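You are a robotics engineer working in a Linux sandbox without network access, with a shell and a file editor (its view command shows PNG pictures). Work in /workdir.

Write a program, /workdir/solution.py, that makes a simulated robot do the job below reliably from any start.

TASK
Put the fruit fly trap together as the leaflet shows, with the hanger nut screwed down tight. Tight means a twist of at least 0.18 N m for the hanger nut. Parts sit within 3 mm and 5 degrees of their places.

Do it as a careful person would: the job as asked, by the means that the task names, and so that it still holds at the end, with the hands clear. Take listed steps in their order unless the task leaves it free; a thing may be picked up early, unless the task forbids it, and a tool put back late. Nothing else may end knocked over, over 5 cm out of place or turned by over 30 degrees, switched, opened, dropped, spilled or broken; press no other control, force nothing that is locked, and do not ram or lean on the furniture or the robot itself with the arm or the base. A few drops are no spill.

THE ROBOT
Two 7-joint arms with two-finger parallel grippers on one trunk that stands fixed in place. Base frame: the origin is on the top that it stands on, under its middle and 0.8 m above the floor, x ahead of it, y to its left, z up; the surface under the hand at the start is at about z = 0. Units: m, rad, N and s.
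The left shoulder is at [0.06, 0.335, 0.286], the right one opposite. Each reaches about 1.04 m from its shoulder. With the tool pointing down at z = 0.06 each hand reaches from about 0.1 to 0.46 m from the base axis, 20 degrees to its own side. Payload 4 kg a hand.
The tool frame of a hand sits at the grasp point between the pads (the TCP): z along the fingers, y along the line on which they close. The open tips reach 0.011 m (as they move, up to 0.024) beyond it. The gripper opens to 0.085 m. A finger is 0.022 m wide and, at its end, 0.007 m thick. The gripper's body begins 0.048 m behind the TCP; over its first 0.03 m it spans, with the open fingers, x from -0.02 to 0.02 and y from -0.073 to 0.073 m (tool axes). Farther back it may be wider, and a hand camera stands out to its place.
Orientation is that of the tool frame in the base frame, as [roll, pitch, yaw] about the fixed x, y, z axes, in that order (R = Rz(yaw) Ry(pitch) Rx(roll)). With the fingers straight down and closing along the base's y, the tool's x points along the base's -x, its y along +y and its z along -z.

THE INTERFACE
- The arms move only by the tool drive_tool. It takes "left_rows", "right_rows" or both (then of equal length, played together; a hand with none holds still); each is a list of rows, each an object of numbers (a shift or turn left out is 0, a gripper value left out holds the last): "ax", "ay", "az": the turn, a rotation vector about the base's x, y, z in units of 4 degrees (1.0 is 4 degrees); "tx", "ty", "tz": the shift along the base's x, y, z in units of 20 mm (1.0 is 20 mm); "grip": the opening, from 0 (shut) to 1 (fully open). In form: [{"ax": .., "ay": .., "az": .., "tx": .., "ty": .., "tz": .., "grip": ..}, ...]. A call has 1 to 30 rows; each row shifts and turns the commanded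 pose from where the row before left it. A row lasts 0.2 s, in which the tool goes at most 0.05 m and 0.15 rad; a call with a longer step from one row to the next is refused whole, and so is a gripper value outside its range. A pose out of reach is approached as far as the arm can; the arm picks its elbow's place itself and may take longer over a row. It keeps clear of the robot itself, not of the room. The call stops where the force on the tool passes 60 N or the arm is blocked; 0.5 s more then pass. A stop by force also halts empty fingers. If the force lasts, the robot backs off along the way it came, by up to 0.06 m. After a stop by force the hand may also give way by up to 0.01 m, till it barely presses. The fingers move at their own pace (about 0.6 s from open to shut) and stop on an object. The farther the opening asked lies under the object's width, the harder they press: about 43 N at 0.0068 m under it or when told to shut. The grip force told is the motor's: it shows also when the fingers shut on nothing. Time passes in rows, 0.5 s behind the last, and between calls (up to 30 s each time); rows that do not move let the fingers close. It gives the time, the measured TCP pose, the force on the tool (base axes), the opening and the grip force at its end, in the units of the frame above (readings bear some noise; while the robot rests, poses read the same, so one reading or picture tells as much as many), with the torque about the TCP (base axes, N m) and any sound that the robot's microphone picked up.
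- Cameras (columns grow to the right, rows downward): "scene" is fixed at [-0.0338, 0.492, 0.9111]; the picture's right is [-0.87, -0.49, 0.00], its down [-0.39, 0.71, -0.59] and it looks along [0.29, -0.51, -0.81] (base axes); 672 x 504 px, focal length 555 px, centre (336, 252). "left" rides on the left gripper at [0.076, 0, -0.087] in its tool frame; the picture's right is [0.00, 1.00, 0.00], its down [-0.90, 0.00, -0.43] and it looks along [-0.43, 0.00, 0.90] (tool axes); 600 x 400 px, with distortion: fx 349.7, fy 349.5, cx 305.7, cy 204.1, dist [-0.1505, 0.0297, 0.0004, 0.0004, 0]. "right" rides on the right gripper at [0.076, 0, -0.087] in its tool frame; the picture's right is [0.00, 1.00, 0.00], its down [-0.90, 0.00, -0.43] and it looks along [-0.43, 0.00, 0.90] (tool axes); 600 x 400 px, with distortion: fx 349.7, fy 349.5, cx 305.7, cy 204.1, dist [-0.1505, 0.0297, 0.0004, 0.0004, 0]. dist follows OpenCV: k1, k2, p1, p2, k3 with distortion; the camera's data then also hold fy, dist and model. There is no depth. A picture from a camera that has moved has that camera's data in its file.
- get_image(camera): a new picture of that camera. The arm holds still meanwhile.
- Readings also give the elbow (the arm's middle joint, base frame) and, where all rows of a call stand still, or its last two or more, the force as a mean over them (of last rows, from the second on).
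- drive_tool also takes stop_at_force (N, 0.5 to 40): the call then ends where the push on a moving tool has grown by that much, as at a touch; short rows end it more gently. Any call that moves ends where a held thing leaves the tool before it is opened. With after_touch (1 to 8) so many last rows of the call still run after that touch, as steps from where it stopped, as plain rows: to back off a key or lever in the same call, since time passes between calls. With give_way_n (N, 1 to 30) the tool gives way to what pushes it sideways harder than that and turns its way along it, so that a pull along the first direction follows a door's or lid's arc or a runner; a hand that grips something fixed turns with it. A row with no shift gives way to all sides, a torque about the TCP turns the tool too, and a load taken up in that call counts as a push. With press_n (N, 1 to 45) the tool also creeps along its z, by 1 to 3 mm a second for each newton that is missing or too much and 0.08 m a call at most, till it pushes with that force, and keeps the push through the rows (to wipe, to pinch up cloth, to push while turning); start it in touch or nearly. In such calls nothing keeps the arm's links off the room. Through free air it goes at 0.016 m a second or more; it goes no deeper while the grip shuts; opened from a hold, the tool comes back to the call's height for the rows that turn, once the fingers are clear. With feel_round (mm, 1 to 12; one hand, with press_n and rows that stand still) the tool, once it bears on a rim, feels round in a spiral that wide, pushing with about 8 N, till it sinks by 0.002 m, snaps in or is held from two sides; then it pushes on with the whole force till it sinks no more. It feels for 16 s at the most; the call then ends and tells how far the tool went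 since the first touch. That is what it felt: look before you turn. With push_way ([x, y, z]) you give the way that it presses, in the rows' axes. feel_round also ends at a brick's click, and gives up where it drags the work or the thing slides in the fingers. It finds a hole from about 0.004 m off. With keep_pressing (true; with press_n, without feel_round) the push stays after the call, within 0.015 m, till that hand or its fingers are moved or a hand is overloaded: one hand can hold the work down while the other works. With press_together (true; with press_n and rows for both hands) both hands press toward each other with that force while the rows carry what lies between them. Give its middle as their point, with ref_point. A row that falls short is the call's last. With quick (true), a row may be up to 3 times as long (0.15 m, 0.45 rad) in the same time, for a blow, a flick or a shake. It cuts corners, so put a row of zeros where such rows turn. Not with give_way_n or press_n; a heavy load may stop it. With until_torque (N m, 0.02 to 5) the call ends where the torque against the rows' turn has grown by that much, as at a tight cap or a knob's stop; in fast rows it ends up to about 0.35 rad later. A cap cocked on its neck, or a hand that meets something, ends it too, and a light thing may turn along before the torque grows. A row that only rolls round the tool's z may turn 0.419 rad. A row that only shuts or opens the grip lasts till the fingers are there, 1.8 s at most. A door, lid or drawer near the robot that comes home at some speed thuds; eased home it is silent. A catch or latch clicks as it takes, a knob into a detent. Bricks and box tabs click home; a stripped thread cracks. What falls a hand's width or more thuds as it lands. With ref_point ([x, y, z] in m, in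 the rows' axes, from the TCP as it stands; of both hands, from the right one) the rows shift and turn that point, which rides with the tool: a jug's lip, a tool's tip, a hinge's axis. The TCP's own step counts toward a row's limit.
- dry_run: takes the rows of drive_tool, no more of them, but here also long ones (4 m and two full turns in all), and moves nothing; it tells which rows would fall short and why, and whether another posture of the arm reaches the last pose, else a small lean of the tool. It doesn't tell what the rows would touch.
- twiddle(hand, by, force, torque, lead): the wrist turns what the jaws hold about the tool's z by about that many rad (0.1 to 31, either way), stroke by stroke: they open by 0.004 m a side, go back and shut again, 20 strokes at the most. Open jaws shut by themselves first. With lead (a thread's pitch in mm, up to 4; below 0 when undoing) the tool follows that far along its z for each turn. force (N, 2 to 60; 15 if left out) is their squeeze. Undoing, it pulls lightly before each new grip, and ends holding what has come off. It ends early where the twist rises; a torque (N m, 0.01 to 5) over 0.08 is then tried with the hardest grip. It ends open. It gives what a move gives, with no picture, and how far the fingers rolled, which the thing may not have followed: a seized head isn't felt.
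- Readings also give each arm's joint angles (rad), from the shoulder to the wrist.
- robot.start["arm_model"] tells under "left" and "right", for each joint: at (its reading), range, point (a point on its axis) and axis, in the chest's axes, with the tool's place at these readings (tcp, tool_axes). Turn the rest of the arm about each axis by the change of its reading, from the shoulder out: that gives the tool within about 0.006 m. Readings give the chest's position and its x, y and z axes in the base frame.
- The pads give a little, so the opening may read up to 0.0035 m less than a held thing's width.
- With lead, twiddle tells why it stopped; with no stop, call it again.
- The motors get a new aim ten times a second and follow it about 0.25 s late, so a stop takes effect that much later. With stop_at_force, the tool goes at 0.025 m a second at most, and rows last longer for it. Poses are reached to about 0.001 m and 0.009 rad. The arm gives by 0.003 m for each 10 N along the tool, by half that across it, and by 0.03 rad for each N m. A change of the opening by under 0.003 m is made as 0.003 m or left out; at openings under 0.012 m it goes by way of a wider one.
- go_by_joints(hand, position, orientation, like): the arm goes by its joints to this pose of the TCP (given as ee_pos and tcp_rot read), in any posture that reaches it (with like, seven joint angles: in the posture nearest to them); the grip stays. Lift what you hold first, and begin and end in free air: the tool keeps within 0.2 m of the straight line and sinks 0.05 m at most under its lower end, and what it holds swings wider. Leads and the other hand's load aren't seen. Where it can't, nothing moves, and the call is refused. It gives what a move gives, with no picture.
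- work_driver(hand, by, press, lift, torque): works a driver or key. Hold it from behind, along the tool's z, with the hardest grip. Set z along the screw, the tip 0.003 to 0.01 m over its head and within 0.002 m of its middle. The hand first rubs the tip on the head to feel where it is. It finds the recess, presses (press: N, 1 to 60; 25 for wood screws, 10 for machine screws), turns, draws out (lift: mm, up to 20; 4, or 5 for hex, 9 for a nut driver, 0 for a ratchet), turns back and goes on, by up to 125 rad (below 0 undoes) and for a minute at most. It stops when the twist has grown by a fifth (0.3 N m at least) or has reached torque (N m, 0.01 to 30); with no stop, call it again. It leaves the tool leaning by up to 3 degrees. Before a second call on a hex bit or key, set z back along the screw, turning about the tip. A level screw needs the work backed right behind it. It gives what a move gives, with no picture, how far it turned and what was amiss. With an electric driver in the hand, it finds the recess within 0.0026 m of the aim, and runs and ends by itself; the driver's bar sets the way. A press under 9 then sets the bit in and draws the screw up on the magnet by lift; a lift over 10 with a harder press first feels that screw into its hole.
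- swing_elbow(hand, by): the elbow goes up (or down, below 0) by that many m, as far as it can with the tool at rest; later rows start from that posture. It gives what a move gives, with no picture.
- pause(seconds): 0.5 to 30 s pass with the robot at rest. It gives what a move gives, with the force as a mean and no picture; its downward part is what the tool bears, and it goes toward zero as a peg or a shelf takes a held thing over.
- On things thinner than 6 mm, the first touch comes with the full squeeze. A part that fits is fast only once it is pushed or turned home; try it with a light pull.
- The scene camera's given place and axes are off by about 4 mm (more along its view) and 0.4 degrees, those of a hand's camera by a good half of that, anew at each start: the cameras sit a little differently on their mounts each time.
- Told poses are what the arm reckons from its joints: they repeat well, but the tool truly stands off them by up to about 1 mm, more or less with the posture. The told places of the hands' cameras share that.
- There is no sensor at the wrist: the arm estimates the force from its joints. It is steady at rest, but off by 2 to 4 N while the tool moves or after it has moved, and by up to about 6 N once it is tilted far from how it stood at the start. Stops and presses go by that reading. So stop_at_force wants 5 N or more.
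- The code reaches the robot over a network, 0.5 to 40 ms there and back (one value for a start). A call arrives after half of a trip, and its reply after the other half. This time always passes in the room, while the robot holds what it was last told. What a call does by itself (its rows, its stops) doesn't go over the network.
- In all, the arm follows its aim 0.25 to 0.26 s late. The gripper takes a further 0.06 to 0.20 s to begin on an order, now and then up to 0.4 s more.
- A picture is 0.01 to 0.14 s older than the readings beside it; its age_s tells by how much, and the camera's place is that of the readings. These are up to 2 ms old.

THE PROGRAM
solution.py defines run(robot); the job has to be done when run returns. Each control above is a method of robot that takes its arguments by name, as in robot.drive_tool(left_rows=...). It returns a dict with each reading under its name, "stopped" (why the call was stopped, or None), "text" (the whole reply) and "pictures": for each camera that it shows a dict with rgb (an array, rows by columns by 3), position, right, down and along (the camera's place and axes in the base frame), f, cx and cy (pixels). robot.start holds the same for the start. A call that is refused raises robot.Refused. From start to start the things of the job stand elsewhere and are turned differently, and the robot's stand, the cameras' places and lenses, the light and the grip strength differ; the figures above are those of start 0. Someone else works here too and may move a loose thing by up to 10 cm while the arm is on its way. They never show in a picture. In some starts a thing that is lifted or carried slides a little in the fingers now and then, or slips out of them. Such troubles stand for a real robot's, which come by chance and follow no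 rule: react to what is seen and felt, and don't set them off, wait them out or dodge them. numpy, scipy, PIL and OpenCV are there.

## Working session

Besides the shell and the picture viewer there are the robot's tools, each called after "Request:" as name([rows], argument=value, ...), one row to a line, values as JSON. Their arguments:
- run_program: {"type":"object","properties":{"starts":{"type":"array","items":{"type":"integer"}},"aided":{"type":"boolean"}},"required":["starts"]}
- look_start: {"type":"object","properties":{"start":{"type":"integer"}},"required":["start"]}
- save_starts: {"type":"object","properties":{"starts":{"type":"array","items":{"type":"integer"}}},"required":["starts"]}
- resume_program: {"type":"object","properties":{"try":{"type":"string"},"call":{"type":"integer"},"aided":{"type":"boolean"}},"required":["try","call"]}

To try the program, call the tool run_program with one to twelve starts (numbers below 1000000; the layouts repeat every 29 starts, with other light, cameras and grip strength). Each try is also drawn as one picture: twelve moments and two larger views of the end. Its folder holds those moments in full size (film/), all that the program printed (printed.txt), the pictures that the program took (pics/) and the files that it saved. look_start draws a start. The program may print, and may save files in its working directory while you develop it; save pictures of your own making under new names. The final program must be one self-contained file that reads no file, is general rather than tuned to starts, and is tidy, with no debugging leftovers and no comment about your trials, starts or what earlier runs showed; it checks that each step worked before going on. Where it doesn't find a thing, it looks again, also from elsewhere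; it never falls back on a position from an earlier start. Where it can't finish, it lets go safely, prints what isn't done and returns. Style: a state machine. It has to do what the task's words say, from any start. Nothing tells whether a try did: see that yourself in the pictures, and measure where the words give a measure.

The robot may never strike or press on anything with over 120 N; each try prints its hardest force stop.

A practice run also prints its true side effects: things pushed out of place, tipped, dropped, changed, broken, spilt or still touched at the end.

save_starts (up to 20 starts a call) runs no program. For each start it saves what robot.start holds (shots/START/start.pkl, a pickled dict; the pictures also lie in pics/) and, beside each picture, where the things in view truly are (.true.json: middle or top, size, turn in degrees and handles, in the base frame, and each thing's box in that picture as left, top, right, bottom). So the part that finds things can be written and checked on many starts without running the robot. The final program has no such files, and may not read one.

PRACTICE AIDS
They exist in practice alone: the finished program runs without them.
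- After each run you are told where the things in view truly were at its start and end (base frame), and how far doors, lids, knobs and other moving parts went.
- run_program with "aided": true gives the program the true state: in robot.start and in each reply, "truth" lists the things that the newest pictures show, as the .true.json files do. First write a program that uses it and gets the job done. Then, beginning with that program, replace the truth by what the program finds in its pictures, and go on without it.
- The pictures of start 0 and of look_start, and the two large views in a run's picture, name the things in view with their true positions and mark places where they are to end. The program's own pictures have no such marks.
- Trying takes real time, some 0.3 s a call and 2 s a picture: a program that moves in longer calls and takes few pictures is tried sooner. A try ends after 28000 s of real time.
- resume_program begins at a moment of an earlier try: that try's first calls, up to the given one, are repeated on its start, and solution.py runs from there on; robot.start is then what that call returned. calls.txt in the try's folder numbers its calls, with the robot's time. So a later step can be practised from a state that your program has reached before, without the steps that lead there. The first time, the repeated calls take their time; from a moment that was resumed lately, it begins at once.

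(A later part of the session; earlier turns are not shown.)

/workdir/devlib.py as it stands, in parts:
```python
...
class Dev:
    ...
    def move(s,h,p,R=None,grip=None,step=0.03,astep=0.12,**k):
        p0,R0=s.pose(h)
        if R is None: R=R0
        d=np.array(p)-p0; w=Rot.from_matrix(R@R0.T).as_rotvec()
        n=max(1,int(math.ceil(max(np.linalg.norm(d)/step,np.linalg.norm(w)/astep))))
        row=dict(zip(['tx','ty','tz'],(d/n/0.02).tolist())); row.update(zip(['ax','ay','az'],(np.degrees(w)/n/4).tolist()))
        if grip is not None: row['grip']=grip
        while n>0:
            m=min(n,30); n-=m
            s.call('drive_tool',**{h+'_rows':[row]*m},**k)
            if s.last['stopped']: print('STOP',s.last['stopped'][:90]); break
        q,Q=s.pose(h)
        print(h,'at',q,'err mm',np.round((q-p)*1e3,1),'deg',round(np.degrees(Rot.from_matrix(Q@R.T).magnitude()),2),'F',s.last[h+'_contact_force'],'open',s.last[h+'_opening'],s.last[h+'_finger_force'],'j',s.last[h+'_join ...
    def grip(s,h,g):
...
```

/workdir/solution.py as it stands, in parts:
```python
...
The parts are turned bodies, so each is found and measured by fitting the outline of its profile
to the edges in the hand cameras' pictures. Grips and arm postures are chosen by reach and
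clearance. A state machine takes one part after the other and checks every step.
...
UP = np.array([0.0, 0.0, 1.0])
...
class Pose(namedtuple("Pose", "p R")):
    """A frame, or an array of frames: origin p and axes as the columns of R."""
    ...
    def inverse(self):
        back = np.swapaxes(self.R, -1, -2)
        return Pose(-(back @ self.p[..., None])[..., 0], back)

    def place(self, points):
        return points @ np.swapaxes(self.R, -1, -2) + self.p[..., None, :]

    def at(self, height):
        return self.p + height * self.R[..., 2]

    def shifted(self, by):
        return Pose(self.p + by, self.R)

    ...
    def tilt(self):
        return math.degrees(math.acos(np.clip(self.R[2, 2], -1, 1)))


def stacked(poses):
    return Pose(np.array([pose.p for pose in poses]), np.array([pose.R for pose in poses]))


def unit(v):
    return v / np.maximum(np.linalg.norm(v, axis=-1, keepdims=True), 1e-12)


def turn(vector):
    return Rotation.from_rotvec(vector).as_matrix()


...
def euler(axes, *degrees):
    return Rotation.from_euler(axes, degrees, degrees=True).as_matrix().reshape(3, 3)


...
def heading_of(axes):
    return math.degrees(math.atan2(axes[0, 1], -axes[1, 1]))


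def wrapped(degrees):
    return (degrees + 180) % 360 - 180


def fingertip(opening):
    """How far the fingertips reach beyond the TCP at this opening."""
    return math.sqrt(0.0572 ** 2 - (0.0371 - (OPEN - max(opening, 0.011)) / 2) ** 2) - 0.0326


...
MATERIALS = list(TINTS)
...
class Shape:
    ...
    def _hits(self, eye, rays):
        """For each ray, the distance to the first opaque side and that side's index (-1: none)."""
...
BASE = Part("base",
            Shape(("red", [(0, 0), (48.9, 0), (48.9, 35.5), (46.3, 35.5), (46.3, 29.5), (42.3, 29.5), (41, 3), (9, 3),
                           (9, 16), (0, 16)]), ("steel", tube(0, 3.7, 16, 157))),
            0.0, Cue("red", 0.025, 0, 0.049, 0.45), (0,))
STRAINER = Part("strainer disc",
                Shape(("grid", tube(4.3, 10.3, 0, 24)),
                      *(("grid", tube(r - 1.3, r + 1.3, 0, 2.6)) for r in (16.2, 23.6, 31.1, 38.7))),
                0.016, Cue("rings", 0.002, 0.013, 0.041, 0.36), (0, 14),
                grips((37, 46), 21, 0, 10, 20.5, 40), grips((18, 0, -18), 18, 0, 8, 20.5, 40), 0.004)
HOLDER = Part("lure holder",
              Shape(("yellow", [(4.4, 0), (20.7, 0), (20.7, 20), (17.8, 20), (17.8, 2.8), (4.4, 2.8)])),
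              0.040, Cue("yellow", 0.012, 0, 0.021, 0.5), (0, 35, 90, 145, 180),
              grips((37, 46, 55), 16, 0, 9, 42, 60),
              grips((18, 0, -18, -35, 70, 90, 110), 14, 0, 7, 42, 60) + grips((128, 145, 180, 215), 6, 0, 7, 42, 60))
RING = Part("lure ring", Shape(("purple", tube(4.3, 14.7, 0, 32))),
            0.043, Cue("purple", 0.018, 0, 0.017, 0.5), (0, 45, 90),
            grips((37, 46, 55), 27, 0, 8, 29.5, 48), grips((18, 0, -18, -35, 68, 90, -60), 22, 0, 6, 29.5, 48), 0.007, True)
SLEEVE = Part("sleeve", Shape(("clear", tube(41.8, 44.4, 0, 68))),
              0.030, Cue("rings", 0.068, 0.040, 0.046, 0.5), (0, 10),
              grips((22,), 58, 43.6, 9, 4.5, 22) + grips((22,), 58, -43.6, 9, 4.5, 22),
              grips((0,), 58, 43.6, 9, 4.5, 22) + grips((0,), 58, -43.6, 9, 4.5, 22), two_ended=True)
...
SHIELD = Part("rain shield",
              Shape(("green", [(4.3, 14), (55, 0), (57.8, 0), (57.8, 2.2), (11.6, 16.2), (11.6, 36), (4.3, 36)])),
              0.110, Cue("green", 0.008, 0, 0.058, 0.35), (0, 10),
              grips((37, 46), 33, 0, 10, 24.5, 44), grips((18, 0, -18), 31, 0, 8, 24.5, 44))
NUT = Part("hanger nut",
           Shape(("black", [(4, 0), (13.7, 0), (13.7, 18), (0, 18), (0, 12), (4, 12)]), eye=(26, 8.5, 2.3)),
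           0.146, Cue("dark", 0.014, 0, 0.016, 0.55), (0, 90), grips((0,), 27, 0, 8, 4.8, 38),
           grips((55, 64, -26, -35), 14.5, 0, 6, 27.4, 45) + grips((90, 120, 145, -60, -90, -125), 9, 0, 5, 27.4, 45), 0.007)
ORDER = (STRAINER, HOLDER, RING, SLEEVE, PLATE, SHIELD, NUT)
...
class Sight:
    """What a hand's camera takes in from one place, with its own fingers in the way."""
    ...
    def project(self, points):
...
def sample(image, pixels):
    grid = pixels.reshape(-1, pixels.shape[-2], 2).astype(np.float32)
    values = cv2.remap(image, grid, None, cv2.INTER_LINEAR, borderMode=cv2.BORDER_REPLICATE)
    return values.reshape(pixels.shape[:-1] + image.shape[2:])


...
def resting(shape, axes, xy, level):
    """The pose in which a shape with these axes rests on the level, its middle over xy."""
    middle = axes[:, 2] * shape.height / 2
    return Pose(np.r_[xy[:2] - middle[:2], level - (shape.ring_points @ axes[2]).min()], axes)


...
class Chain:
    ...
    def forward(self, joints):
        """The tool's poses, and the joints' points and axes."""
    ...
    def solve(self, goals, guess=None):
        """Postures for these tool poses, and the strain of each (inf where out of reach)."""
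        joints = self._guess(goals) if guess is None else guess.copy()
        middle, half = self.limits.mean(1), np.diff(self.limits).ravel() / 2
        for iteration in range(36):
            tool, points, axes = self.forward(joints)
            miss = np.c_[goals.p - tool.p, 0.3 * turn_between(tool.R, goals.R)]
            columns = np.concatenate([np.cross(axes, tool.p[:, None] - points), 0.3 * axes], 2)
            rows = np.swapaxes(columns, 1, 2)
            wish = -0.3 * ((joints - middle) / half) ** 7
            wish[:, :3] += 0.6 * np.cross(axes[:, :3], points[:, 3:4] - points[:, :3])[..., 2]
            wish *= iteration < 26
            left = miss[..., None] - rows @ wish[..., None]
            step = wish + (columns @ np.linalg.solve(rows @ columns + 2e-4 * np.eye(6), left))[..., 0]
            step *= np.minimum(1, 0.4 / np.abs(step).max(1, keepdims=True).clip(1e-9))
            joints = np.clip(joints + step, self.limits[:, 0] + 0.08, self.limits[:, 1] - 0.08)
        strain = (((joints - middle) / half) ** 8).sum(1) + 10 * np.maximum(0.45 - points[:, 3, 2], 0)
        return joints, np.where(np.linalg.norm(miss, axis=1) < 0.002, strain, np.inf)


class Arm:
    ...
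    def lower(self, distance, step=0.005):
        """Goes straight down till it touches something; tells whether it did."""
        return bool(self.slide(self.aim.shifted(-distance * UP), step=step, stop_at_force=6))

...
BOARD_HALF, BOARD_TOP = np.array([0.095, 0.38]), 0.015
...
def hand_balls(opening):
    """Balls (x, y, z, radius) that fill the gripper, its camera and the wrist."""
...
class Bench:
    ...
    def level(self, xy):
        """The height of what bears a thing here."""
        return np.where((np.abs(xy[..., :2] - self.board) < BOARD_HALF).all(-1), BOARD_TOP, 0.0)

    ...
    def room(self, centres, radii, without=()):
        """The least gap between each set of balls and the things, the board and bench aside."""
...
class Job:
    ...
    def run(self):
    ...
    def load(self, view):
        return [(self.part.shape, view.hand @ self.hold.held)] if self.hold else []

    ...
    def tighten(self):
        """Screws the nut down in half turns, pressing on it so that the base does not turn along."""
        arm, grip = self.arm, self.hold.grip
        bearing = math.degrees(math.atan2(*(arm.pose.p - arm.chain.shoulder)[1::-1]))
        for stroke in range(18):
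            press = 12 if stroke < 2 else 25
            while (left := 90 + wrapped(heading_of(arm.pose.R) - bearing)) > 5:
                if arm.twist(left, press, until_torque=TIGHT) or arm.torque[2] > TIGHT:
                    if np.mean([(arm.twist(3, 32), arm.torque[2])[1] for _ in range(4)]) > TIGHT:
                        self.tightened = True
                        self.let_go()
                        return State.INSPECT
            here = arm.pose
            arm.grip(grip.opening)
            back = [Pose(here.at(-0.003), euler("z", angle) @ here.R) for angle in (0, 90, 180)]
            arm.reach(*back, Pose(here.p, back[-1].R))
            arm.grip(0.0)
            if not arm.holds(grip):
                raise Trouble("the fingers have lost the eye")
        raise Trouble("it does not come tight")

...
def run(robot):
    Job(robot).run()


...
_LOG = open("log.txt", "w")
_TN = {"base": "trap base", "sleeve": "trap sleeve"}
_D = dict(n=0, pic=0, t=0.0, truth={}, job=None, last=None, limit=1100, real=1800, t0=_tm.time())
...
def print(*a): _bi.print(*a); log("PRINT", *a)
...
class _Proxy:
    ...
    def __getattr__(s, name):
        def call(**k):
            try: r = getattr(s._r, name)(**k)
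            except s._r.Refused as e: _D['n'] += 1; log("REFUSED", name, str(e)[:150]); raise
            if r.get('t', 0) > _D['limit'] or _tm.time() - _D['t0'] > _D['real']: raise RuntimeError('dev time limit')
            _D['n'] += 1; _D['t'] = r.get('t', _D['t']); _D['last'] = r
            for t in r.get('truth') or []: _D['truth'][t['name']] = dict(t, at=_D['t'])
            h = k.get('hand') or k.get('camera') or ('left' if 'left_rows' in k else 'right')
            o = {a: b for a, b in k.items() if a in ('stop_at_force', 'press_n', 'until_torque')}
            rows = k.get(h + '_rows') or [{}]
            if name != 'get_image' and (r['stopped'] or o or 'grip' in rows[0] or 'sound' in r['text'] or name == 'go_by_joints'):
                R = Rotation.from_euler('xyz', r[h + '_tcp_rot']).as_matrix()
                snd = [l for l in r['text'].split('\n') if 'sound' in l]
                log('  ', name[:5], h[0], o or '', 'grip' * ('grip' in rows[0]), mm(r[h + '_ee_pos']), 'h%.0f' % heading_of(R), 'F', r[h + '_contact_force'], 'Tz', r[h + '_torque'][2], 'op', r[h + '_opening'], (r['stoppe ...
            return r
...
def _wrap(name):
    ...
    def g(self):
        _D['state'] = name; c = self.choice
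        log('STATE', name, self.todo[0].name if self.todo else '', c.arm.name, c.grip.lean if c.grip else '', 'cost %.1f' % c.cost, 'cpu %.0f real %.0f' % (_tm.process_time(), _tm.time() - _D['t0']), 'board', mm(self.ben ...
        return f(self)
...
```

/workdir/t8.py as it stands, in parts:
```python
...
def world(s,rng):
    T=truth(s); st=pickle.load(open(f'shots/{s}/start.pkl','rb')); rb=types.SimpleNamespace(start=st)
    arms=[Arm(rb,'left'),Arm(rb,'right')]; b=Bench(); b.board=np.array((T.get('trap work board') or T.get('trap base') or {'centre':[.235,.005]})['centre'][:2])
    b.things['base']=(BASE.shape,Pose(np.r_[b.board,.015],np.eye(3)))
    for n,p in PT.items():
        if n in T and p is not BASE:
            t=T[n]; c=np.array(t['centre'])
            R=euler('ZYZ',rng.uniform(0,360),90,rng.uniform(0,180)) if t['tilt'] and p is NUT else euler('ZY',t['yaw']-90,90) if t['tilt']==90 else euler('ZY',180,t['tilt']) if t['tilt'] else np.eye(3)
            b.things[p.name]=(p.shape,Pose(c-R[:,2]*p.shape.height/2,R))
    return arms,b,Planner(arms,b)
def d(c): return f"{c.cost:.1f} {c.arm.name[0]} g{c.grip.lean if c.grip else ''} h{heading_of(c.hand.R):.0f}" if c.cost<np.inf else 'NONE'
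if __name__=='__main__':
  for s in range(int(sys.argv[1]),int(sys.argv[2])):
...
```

```bash
cd /workdir && cat > mock.py <<'E'
"""dev: kinematic stand-in for the robot; tests the state machine's logic. usage: mock.py start [event...]"""
import sys,os,importlib.util,types
from t8 import *
COL={'red':(200,60,55),'green':(70,130,80),'yellow':(210,180,40),'purple':(140,70,160),'black':(50,50,50),'steel':(190,190,190),'grid':(55,55,55),'clear':(0,0,0),'ground':(0,0,0)}
COLS=np.array([COL[m] for m in MATERIALS],float)
def cloud(sh):
    P=[]
    for r0,z0,r1,z1 in zip(sh.r0,sh.z0,sh.r1,sh.z1):
        s=np.linspace(0,1,int(np.hypot(r1-r0,z1-z0)/.001)+2)[:,None]; a=np.linspace(0,2*np.pi,120); r=r0+s*(r1-r0)
        P.append(np.stack([r*np.cos(a),r*np.sin(a),z0+s*(z1-z0)+0*a],-1).reshape(-1,3))
    if sh.eye:
        a,b=np.meshgrid(np.linspace(0,6.28,60),np.linspace(0,6.28,12)); r=.0085+.0023*np.cos(b)
        P.append(np.stack([r*np.cos(a),.0023*np.sin(b),.026+r*np.sin(a)],-1).reshape(-1,3))
    return np.vstack(P)
CL={p.name:cloud(p.shape) for p in ORDER}; BY={p.name:p for p in (BASE,)+ORDER}; TN={'base':'trap base','sleeve':'trap sleeve'}
class Refused(Exception): pass
class Mock:
    Refused=Refused
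    def __init__(s,n,events):
        s.rng=np.random.default_rng(n); s.arms,s.b,_=world(n%29,s.rng); s.start=pickle.load(open(f'shots/{n%29}/start.pkl','rb')); s.events=events
        s.P={k:v[1] for k,v in s.b.things.items()}
        for p,xy in ((NUT,(.03,.35)),(RING,(-.08,-.33)),(HOLDER,(.045,-.343)),(STRAINER,(0,-.25)),(SHIELD,(.01,.263))):
            if p.name not in s.P: s.P[p.name]=resting(p.shape,euler('ZYZ',40,90*(p is NUT),20),s.b.board+xy,.015)
        s.A={a.name:a for a in s.arms}; s.op={h:.085 for h in s.A}; s.held={}; s.t=0; s.on=set(); s.turns=0; s.tz=0; s.count={}
        s.err={h:Pose(s.rng.normal(size=3)*.0022,turn(s.rng.normal(size=3)*.004)) for h in s.A}
        l=s.start['pictures']['left']; s.rays={}
    def reply(s,stopped=None,**k):
        r=dict(t=s.t,stopped=stopped,text='',**k)
        for h,a in s.A.items(): r.update({h+'_ee_pos':a.pose.p.round(4).tolist(),h+'_tcp_rot':Rotation.from_matrix(a.pose.R).as_euler('xyz').tolist(),h+'_joint angles':a.joints.tolist(),h+'_opening':round(s.op[h],4),h+'_contact_force':[0,0,0],h+'_torque':[0,0,round(s.tz+s.rng.normal()*.08,2)]})
        return r
    def fire(s,kind,name):
        k=f'{kind}:{name.split()[-1]}'; s.count[k]=s.count.get(k,0)+1; return f'{k}:{s.count[k]}' in s.events
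    def drop(s,name,tilt=0):
        p=BY[name]; c=s.P[name].p+np.r_[s.rng.normal(size=2)*.01,0]; s.P[name]=resting(p.shape,euler('ZYZ',30,tilt,0),c,s.b.level(c)); print('** dropped',name,c.round(3))
    def free(s,h,pose):
        if h not in s.held: return True
        name,rel=s.held[h]; p=BY[name]; q=pose@rel; B=s.P['base']; e=np.linalg.norm((q.p-B.p)[:2]); z=q.p[2]-B.p[2]; seat=p.seat+(max(.007-s.turns/360*.00125,0) if p is NUT else 0)
        if z>.157: s.on.discard(name)
        elif p is SLEEVE and e<.03:
            if z<(seat if e<.0018 else .0355): return False
            if z<.035: s.on.add(name)
        elif name in s.on: return z>=seat-1e-4
        elif e<.0015: s.on.add(name); print('** threaded',name,'e %.2f'%(e*1e3))
        elif e<p.shape.radius: print('** miss',name,'e %.2f'%(e*1e3)); return False
        return q.place(p.shape.ring_points)[:,2].min()>s.b.level(q.p)-3e-4
    def put(s,h,pose):
        a=s.A[h]; old=a.pose; a.pose=pose
        if h in s.held:
            name,rel=s.held[h]; s.P[name]=pose@rel
            if name==NUT.name and name in s.on: s.turns+=wrapped(heading_of(old.R)-heading_of(pose.R))
    def drive_tool(s,left_rows=None,right_rows=None,**o):
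        h='left' if left_rows else 'right'; rows=left_rows or right_rows; a=s.A[h]; assert 1<=len(rows)<=30; s.t+=.5; s.tz=0
        for r in rows:
            d=np.array([r.get(k,0) for k in ('tx','ty','tz')])*.02; w=np.radians([r.get(k,0)*4 for k in ('ax','ay','az')])
            assert np.linalg.norm(d)<=.0501 and (np.linalg.norm(w)<=.1501 or (abs(unit(w)@a.pose.R[:,2])>.999 and not d.any())),r
            s.t+=max(.2,np.linalg.norm(d)/.025*('stop_at_force' in o)); n=int(np.linalg.norm(d)/.0004)+1 if d[2]<0 else 1
            for i in range(n):
                q=Pose(a.pose.p+d/n,turn(w/n)@a.pose.R)
                if d[2]<0 and not s.free(h,q): return s.reply('stopped: force'+('' if 'stop_at_force' in o else ' 60 N!!'))
                if d[2]>0: s.free(h,q)
                s.put(h,q)
            if 'press_n' in o:
                while s.free(h,a.pose.shifted(-1e-4*UP)) and h in s.held: s.put(h,a.pose.shifted(-1e-4*UP))
                s.tz=min(max(s.turns-2016,0)*.011,.022*o['press_n'])
                if s.tz>o.get('until_torque',9): return s.reply('stopped: torque')
            if 'grip' in r: s.grip(h,r['grip']*.085); s.t+=.5
            if h in s.held and d[2]>0:
                name=s.held[h][0]
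                if s.fire('slip',name): del s.held[h]; s.op[h]=0; s.drop(name,90*(BY[name] in (NUT,RING))); return s.reply('stopped: left the tool')
                if s.fire('slide',name): s.held[h]=(name,Pose(np.array([.002,0,.003]),euler('y',5))@s.held[h][1]); print('** slid')
        j,st=a.chain.solve(stacked([a.pose]),a.joints[None]); a.joints=j[0]
        if st[0]==np.inf: print('** unreachable by rows',h,a.pose.p.round(3),a.joints.round(2))
        if 'stop_at_force' in o and h not in s.held:
            name=min(CL,key=lambda k:np.linalg.norm(s.P[k].p-a.pose.p))
            if s.fire('late',name): s.shove(name)
        return s.reply()
    def shove(s,name):
        s.b.things={k:(BY[k].shape,v) for k,v in s.P.items()}
        for i in range(999):
            d=np.r_[euler('z',s.rng.uniform(0,360))[:2,0]*s.rng.uniform(.04,.1),0]; c=s.P[name].p+d
            if (abs(c[:2]-s.b.board)<BOARD_HALF-.03).all() and s.b.room(c[None],BY[name].shape.radius,(name,*s.on))>.01: break
        for k in [name]+list(s.on)*(name=='base'): s.P[k]=s.P[k].shifted(d)
        if name!='base': s.P[name]=resting(BY[name].shape,s.P[name].R,s.P[name].at(BY[name].shape.height/2),.015)
        print('** moved',name,d.round(3))
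    def grip(s,h,w):
        a=s.A[h]
        if h in s.held and w>s.op[h]:
            name,_=s.held.pop(h); p=BY[name]; B=s.P['base']
            if name in s.on: s.P[name]=Pose(B.at(p.seat+(max(.007-s.turns/360*.00125,0) if p is NUT else 0)),euler('z',math.degrees(math.atan2(s.P[name].R[1,0],s.P[name].R[0,0]))))
            elif s.P[name].place(p.shape.ring_points)[:,2].min()>.019: s.drop(name)
        elif w<s.op[h]:
            for name,c in CL.items():
                q=(a.pose.inverse()@s.P[name]).place(c); tip=fingertip(.02); q=q[(abs(q[:,0])<.011)&(q[:,2]<tip)&(q[:,2]>tip-.037)&(abs(q[:,1])<s.op[h]/2+.002)]
                if len(q) and np.ptp(q[:,1])>w:
                    w=np.ptp(q[:,1]); rel=(a.pose.inverse()@s.P[name]).shifted(np.array([0,-(q[:,1].min()+q[:,1].max())/2,0])); s.held[h]=(name,rel); s.P[name]=a.pose@rel; break
        s.op[h]=w
    def go_by_joints(s,hand,position,orientation,like):
        a=s.A[hand]; q=Pose(np.array(position),Rotation.from_euler('xyz',orientation).as_matrix()); j,st=a.chain.solve(stacked([q]),np.array([like]))
        if st[0]==np.inf: raise Refused('out of reach')
        T=a.chain.forward(a.joints+np.linspace(0,1,15)[:,None]*(j[0]-a.joints))[0]; balls=hand_balls(.085); room=s.b.room(T.place(balls[:,:3]),balls[:,3],tuple(CL)).min()
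        if room<.005 or T.p[:,2].min()<.245: print('** swing',hand,'room %.3f low %.3f'%(room,T.p[:,2].min()),a.joints.round(1),j[0].round(1))
        s.t+=.5+np.abs(j[0]-a.joints).max()/.35; a.joints=j[0]; s.put(hand,q)
        name=min(s.P,key=lambda k:np.linalg.norm((s.P[k].p-q.p)[:2]) if k not in s.on and k!=s.held.get(hand,[0])[0] else 9)
        if s.fire('move',name): s.shove(name)
        return s.reply()
    def get_image(s,camera):
        a=s.A[camera]; p=dict(s.start['pictures'][camera]); told=a.pose@a.mount; cam=told@s.err[camera]; v=Sight(p,cam,a.pose,.085)
        if camera not in s.rays:
            g=np.stack(np.meshgrid(np.arange(600.),np.arange(400.)),-1).reshape(-1,1,2); K=np.array([[v.focal[0],0,v.centre[0]],[0,v.focal[1],v.centre[1]],[0,0,1]])
            s.rays[camera]=unit(np.c_[cv2.undistortPoints(g,K,v.lens).reshape(-1,2),np.ones(len(g))]).reshape(400,600,3)
        rays=s.rays[camera]@cam.R.T; depth=np.full((400,600),9.); g=cam.p+rays*((.015-cam.p[2])/np.minimum(rays[...,2:],-.01))
        im=np.where(s.b.level(g)[...,None]>0,np.array([140.,140,130]),np.array([230.,225,215]))
        for name,pose in s.P.items():
            sh=BY[name].shape; w=pose.place(sh.ring_points)
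            if (((w-cam.p)@cam.R)[:,2]<.02).any(): continue
            px=v.project(w); lo=np.clip(px.min(0)-3,0,(600,400)).astype(int); hi=np.clip(px.max(0)+3,0,(600,400)).astype(int); box=np.s_[lo[1]:hi[1],lo[0]:hi[0]]
            if (hi-lo).min()<1 or name=='sleeve': continue
            R=rays[box].reshape(-1,3)@pose.R; dd,ii=map(np.concatenate,zip(*[sh._hits((cam.p-pose.p)@pose.R,c) for c in np.array_split(R,len(R)//8000+1)])); dd=dd.reshape(depth[box].shape); ii=ii.reshape(dd.shape)
            m=dd<depth[box]; depth[box][m]=dd[m]; im[box][m]=COLS[sh.material[ii[m]]]*(.65+.35*np.abs(np.cos(sh.slope[ii[m]])))[:,None]
        im=im.astype(np.uint8)
        def line(w,col,th):
            px=v.project(w); ok=(np.linalg.norm(w-cam.p,axis=1)<sample(depth.astype(np.float32),px)+.003)&(((w-cam.p)@cam.R)[:,2]>.3*np.linalg.norm(w-cam.p,axis=1))
            for i in np.flatnonzero(ok[1:]&ok[:-1]): cv2.line(im,*(tuple((q*16).astype(int).tolist()) for q in px[i:i+2]),col,th,cv2.LINE_AA,4)
        t=np.linspace(0,6.29,90)
        for z in (0,.068):
            w=s.P['sleeve'].place(np.c_[.0431*np.cos(t),.0431*np.sin(t),z+0*t]); line(w,(185,190,185),max(int(.0026*350/np.linalg.norm(w.mean(0)-cam.p)-.5),1))
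        w=s.P[NUT.name].place(np.c_[.0085*np.cos(t),0*t,.026+.0085*np.sin(t)]); line(w,(30,30,30),max(int(.0046*350/np.linalg.norm(w.mean(0)-cam.p)-.5),1))
        p.update(rgb=np.clip(cv2.GaussianBlur(im,(0,0),.8)+s.rng.normal(size=im.shape)*2,0,255).astype(np.uint8),position=told.p,right=told.R[:,0],down=told.R[:,1],along=told.R[:,2])
        return s.reply(pictures={camera:p},truth=[dict(name=TN.get(k,k),centre=q.at(BY[k].shape.height/2),tilt=round(q.tilt())) for k,q in s.P.items()])
if __name__=='__main__':
    n=int(sys.argv[1]); m=Mock(n,sys.argv[2:]); spec=importlib.util.spec_from_file_location('sol','/workdir/solution.py'); os.makedirs(f'mk/{n}',exist_ok=True); os.chdir(f'mk/{n}')
    sol=importlib.util.module_from_spec(spec); spec.loader.exec_module(sol); sol.run(m); print(n,'t %.0f'%m.t,'on',len(m.on),'turns %.0f'%m.turns,'pics',sol._D['pic'],'calls',sol._D['n'],'cpu %.0f'%time.process_time())
E
export OMP_NUM_THREADS=1; timeout 500 python3 mock.py 14 2>&1 | tail -40
```

```text
** swing right room -0.002 low 0.265 [ 1.6 -0.3 -0.4  2.3  0.4  1.2 -1.8] [ 1.2 -0.  -0.1  2.1  0.5  1.1 -1.8]
** swing right room 0.025 low 0.237 [ 1.2 -0.  -0.1  2.1  0.5  1.1 -1.8] [ 0.9 -0.   0.   2.2 -0.5  0.8  1.2]
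entry plate, locate: it is not to be seen
** swing right room -0.040 low 0.265 [ 1.1  0.9  0.   0.7 -0.3  1.2  0.8] [-1.1 -0.1 -0.   1.8 -0.   1.5  1.1]
** swing left room 0.004 low 0.265 [-1.1 -0.1 -0.   1.8 -0.   1.5  1.1] [-0.1  0.1  0.   1.9 -0.   1.1  0.1]
** swing left room -0.007 low 0.265 [ 1.3  0.5  0.   1.4 -0.   1.3 -0.7] [-1.1 -0.1 -0.   1.8 -0.   1.5  1.1]
entry plate, locate: it is not to be seen
** swing right room 0.025 low 0.207 [ 1.7  0.5  0.7  1.8  0.3  1.5 -2.4] [-0.4  0.5 -0.7  1.7 -0.2  1.6  2.4]
entry plate, locate: it is not to be seen
** swing left room -0.013 low 0.265 [-1.1 -0.1 -0.   1.8 -0.   1.5  1.1] [ 1.3  0.4 -0.   1.6 -0.1  0.7  0.3]
entry plate, locate: it is not to be seen
** swing left room -0.013 low 0.265 [ 1.3  0.4  0.   1.6 -0.2  0.7  0.3] [-1.1 -0.1 -0.   1.8 -0.   1.5  1.1]
Traceback (most recent call last):
  File "/workdir/mock.py", line 132, in <module>
    sol=importlib.util.module_from_spec(spec); spec.loader.exec_module(sol); sol.run(m); print(n,'t %.0f'%m.t,'on',len(m.on),'turns %.0f'%m.turns,'pics',sol._D['pic'],'calls',sol._D['n'],'cpu %.0f'%time.process_time())
                                                                             ~~~~~~~^^^
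  File "/workdir/solution.py", line 1362, in run
    job.run()
    ~~~~~~~^^
  File "/workdir/solution.py", line 960, in run
    state = getattr(self, state.name.lower())()
  File "/workdir/solution.py", line 1352, in g
    return f(self)
  File "/workdir/solution.py", line 1091, in locate
    view = self.look_over(spot, self.arms, (25, 0, 45)[self.troubles % 3])
  File "/workdir/solution.py", line 984, in look_over
    self.go(choice)
    ~~~~~~~^^^^^^^^
  File "/workdir/solution.py", line 977, in go
    choice.arm.travel(choice.hand.shifted(rise * UP))
    ~~~~~~~~~~~~~~~~~^^^^^^^^^^^^^^^^^^^^^^^^^^^^^^^^
  File "/workdir/solution.py", line 680, in travel
    self._read(self.robot.go_by_joints(hand=self.name, position=over.p.tolist(), like=posture.tolist(),
               ~~~~~~~~~~~~~~~~~~~~~~~^^^^^^^^^^^^^^^^^^^^^^^^^^^^^^^^^^^^^^^^^^^^^^^^^^^^^^^^^^^^^^^^^
  File "/workdir/solution.py", line 1308, in call
    if r.get('t', 0) > _D['limit'] or _tm.time() - _D['t0'] > _D['real']: raise RuntimeError('dev time limit')
                                                                          ^^^^^^^^^^^^^^^^^^^^^^^^^^^^^^^^^^^^
RuntimeError: dev time limit
```

```bash
cd /workdir && ls && wc -l src/*.py dev.py mock.py
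```

```text
__pycache__
build.sh
bundle.pkl
dev.py
devlib.py
ed.py
kin.py
mk
mock.py
mont.py
o1.txt
o2.txt
pics
pk.py
runs
shots
solution.py
src
start0
t1.py
t10.py
t2.py
t3.py
t4.py
t5.py
t6.py
t7.py
t8.py
t9.py
tab.py
tab2.py
trap.py
v
vt.py
   86 src/a_geometry.py
  161 src/b_shapes.py
  157 src/c_vision.py
  137 src/d_find.py
  174 src/e_arm.py
   94 src/f_bench.py
  110 src/g_plan.py
  372 src/h_job.py
   73 dev.py
  132 mock.py
 1496 total
```

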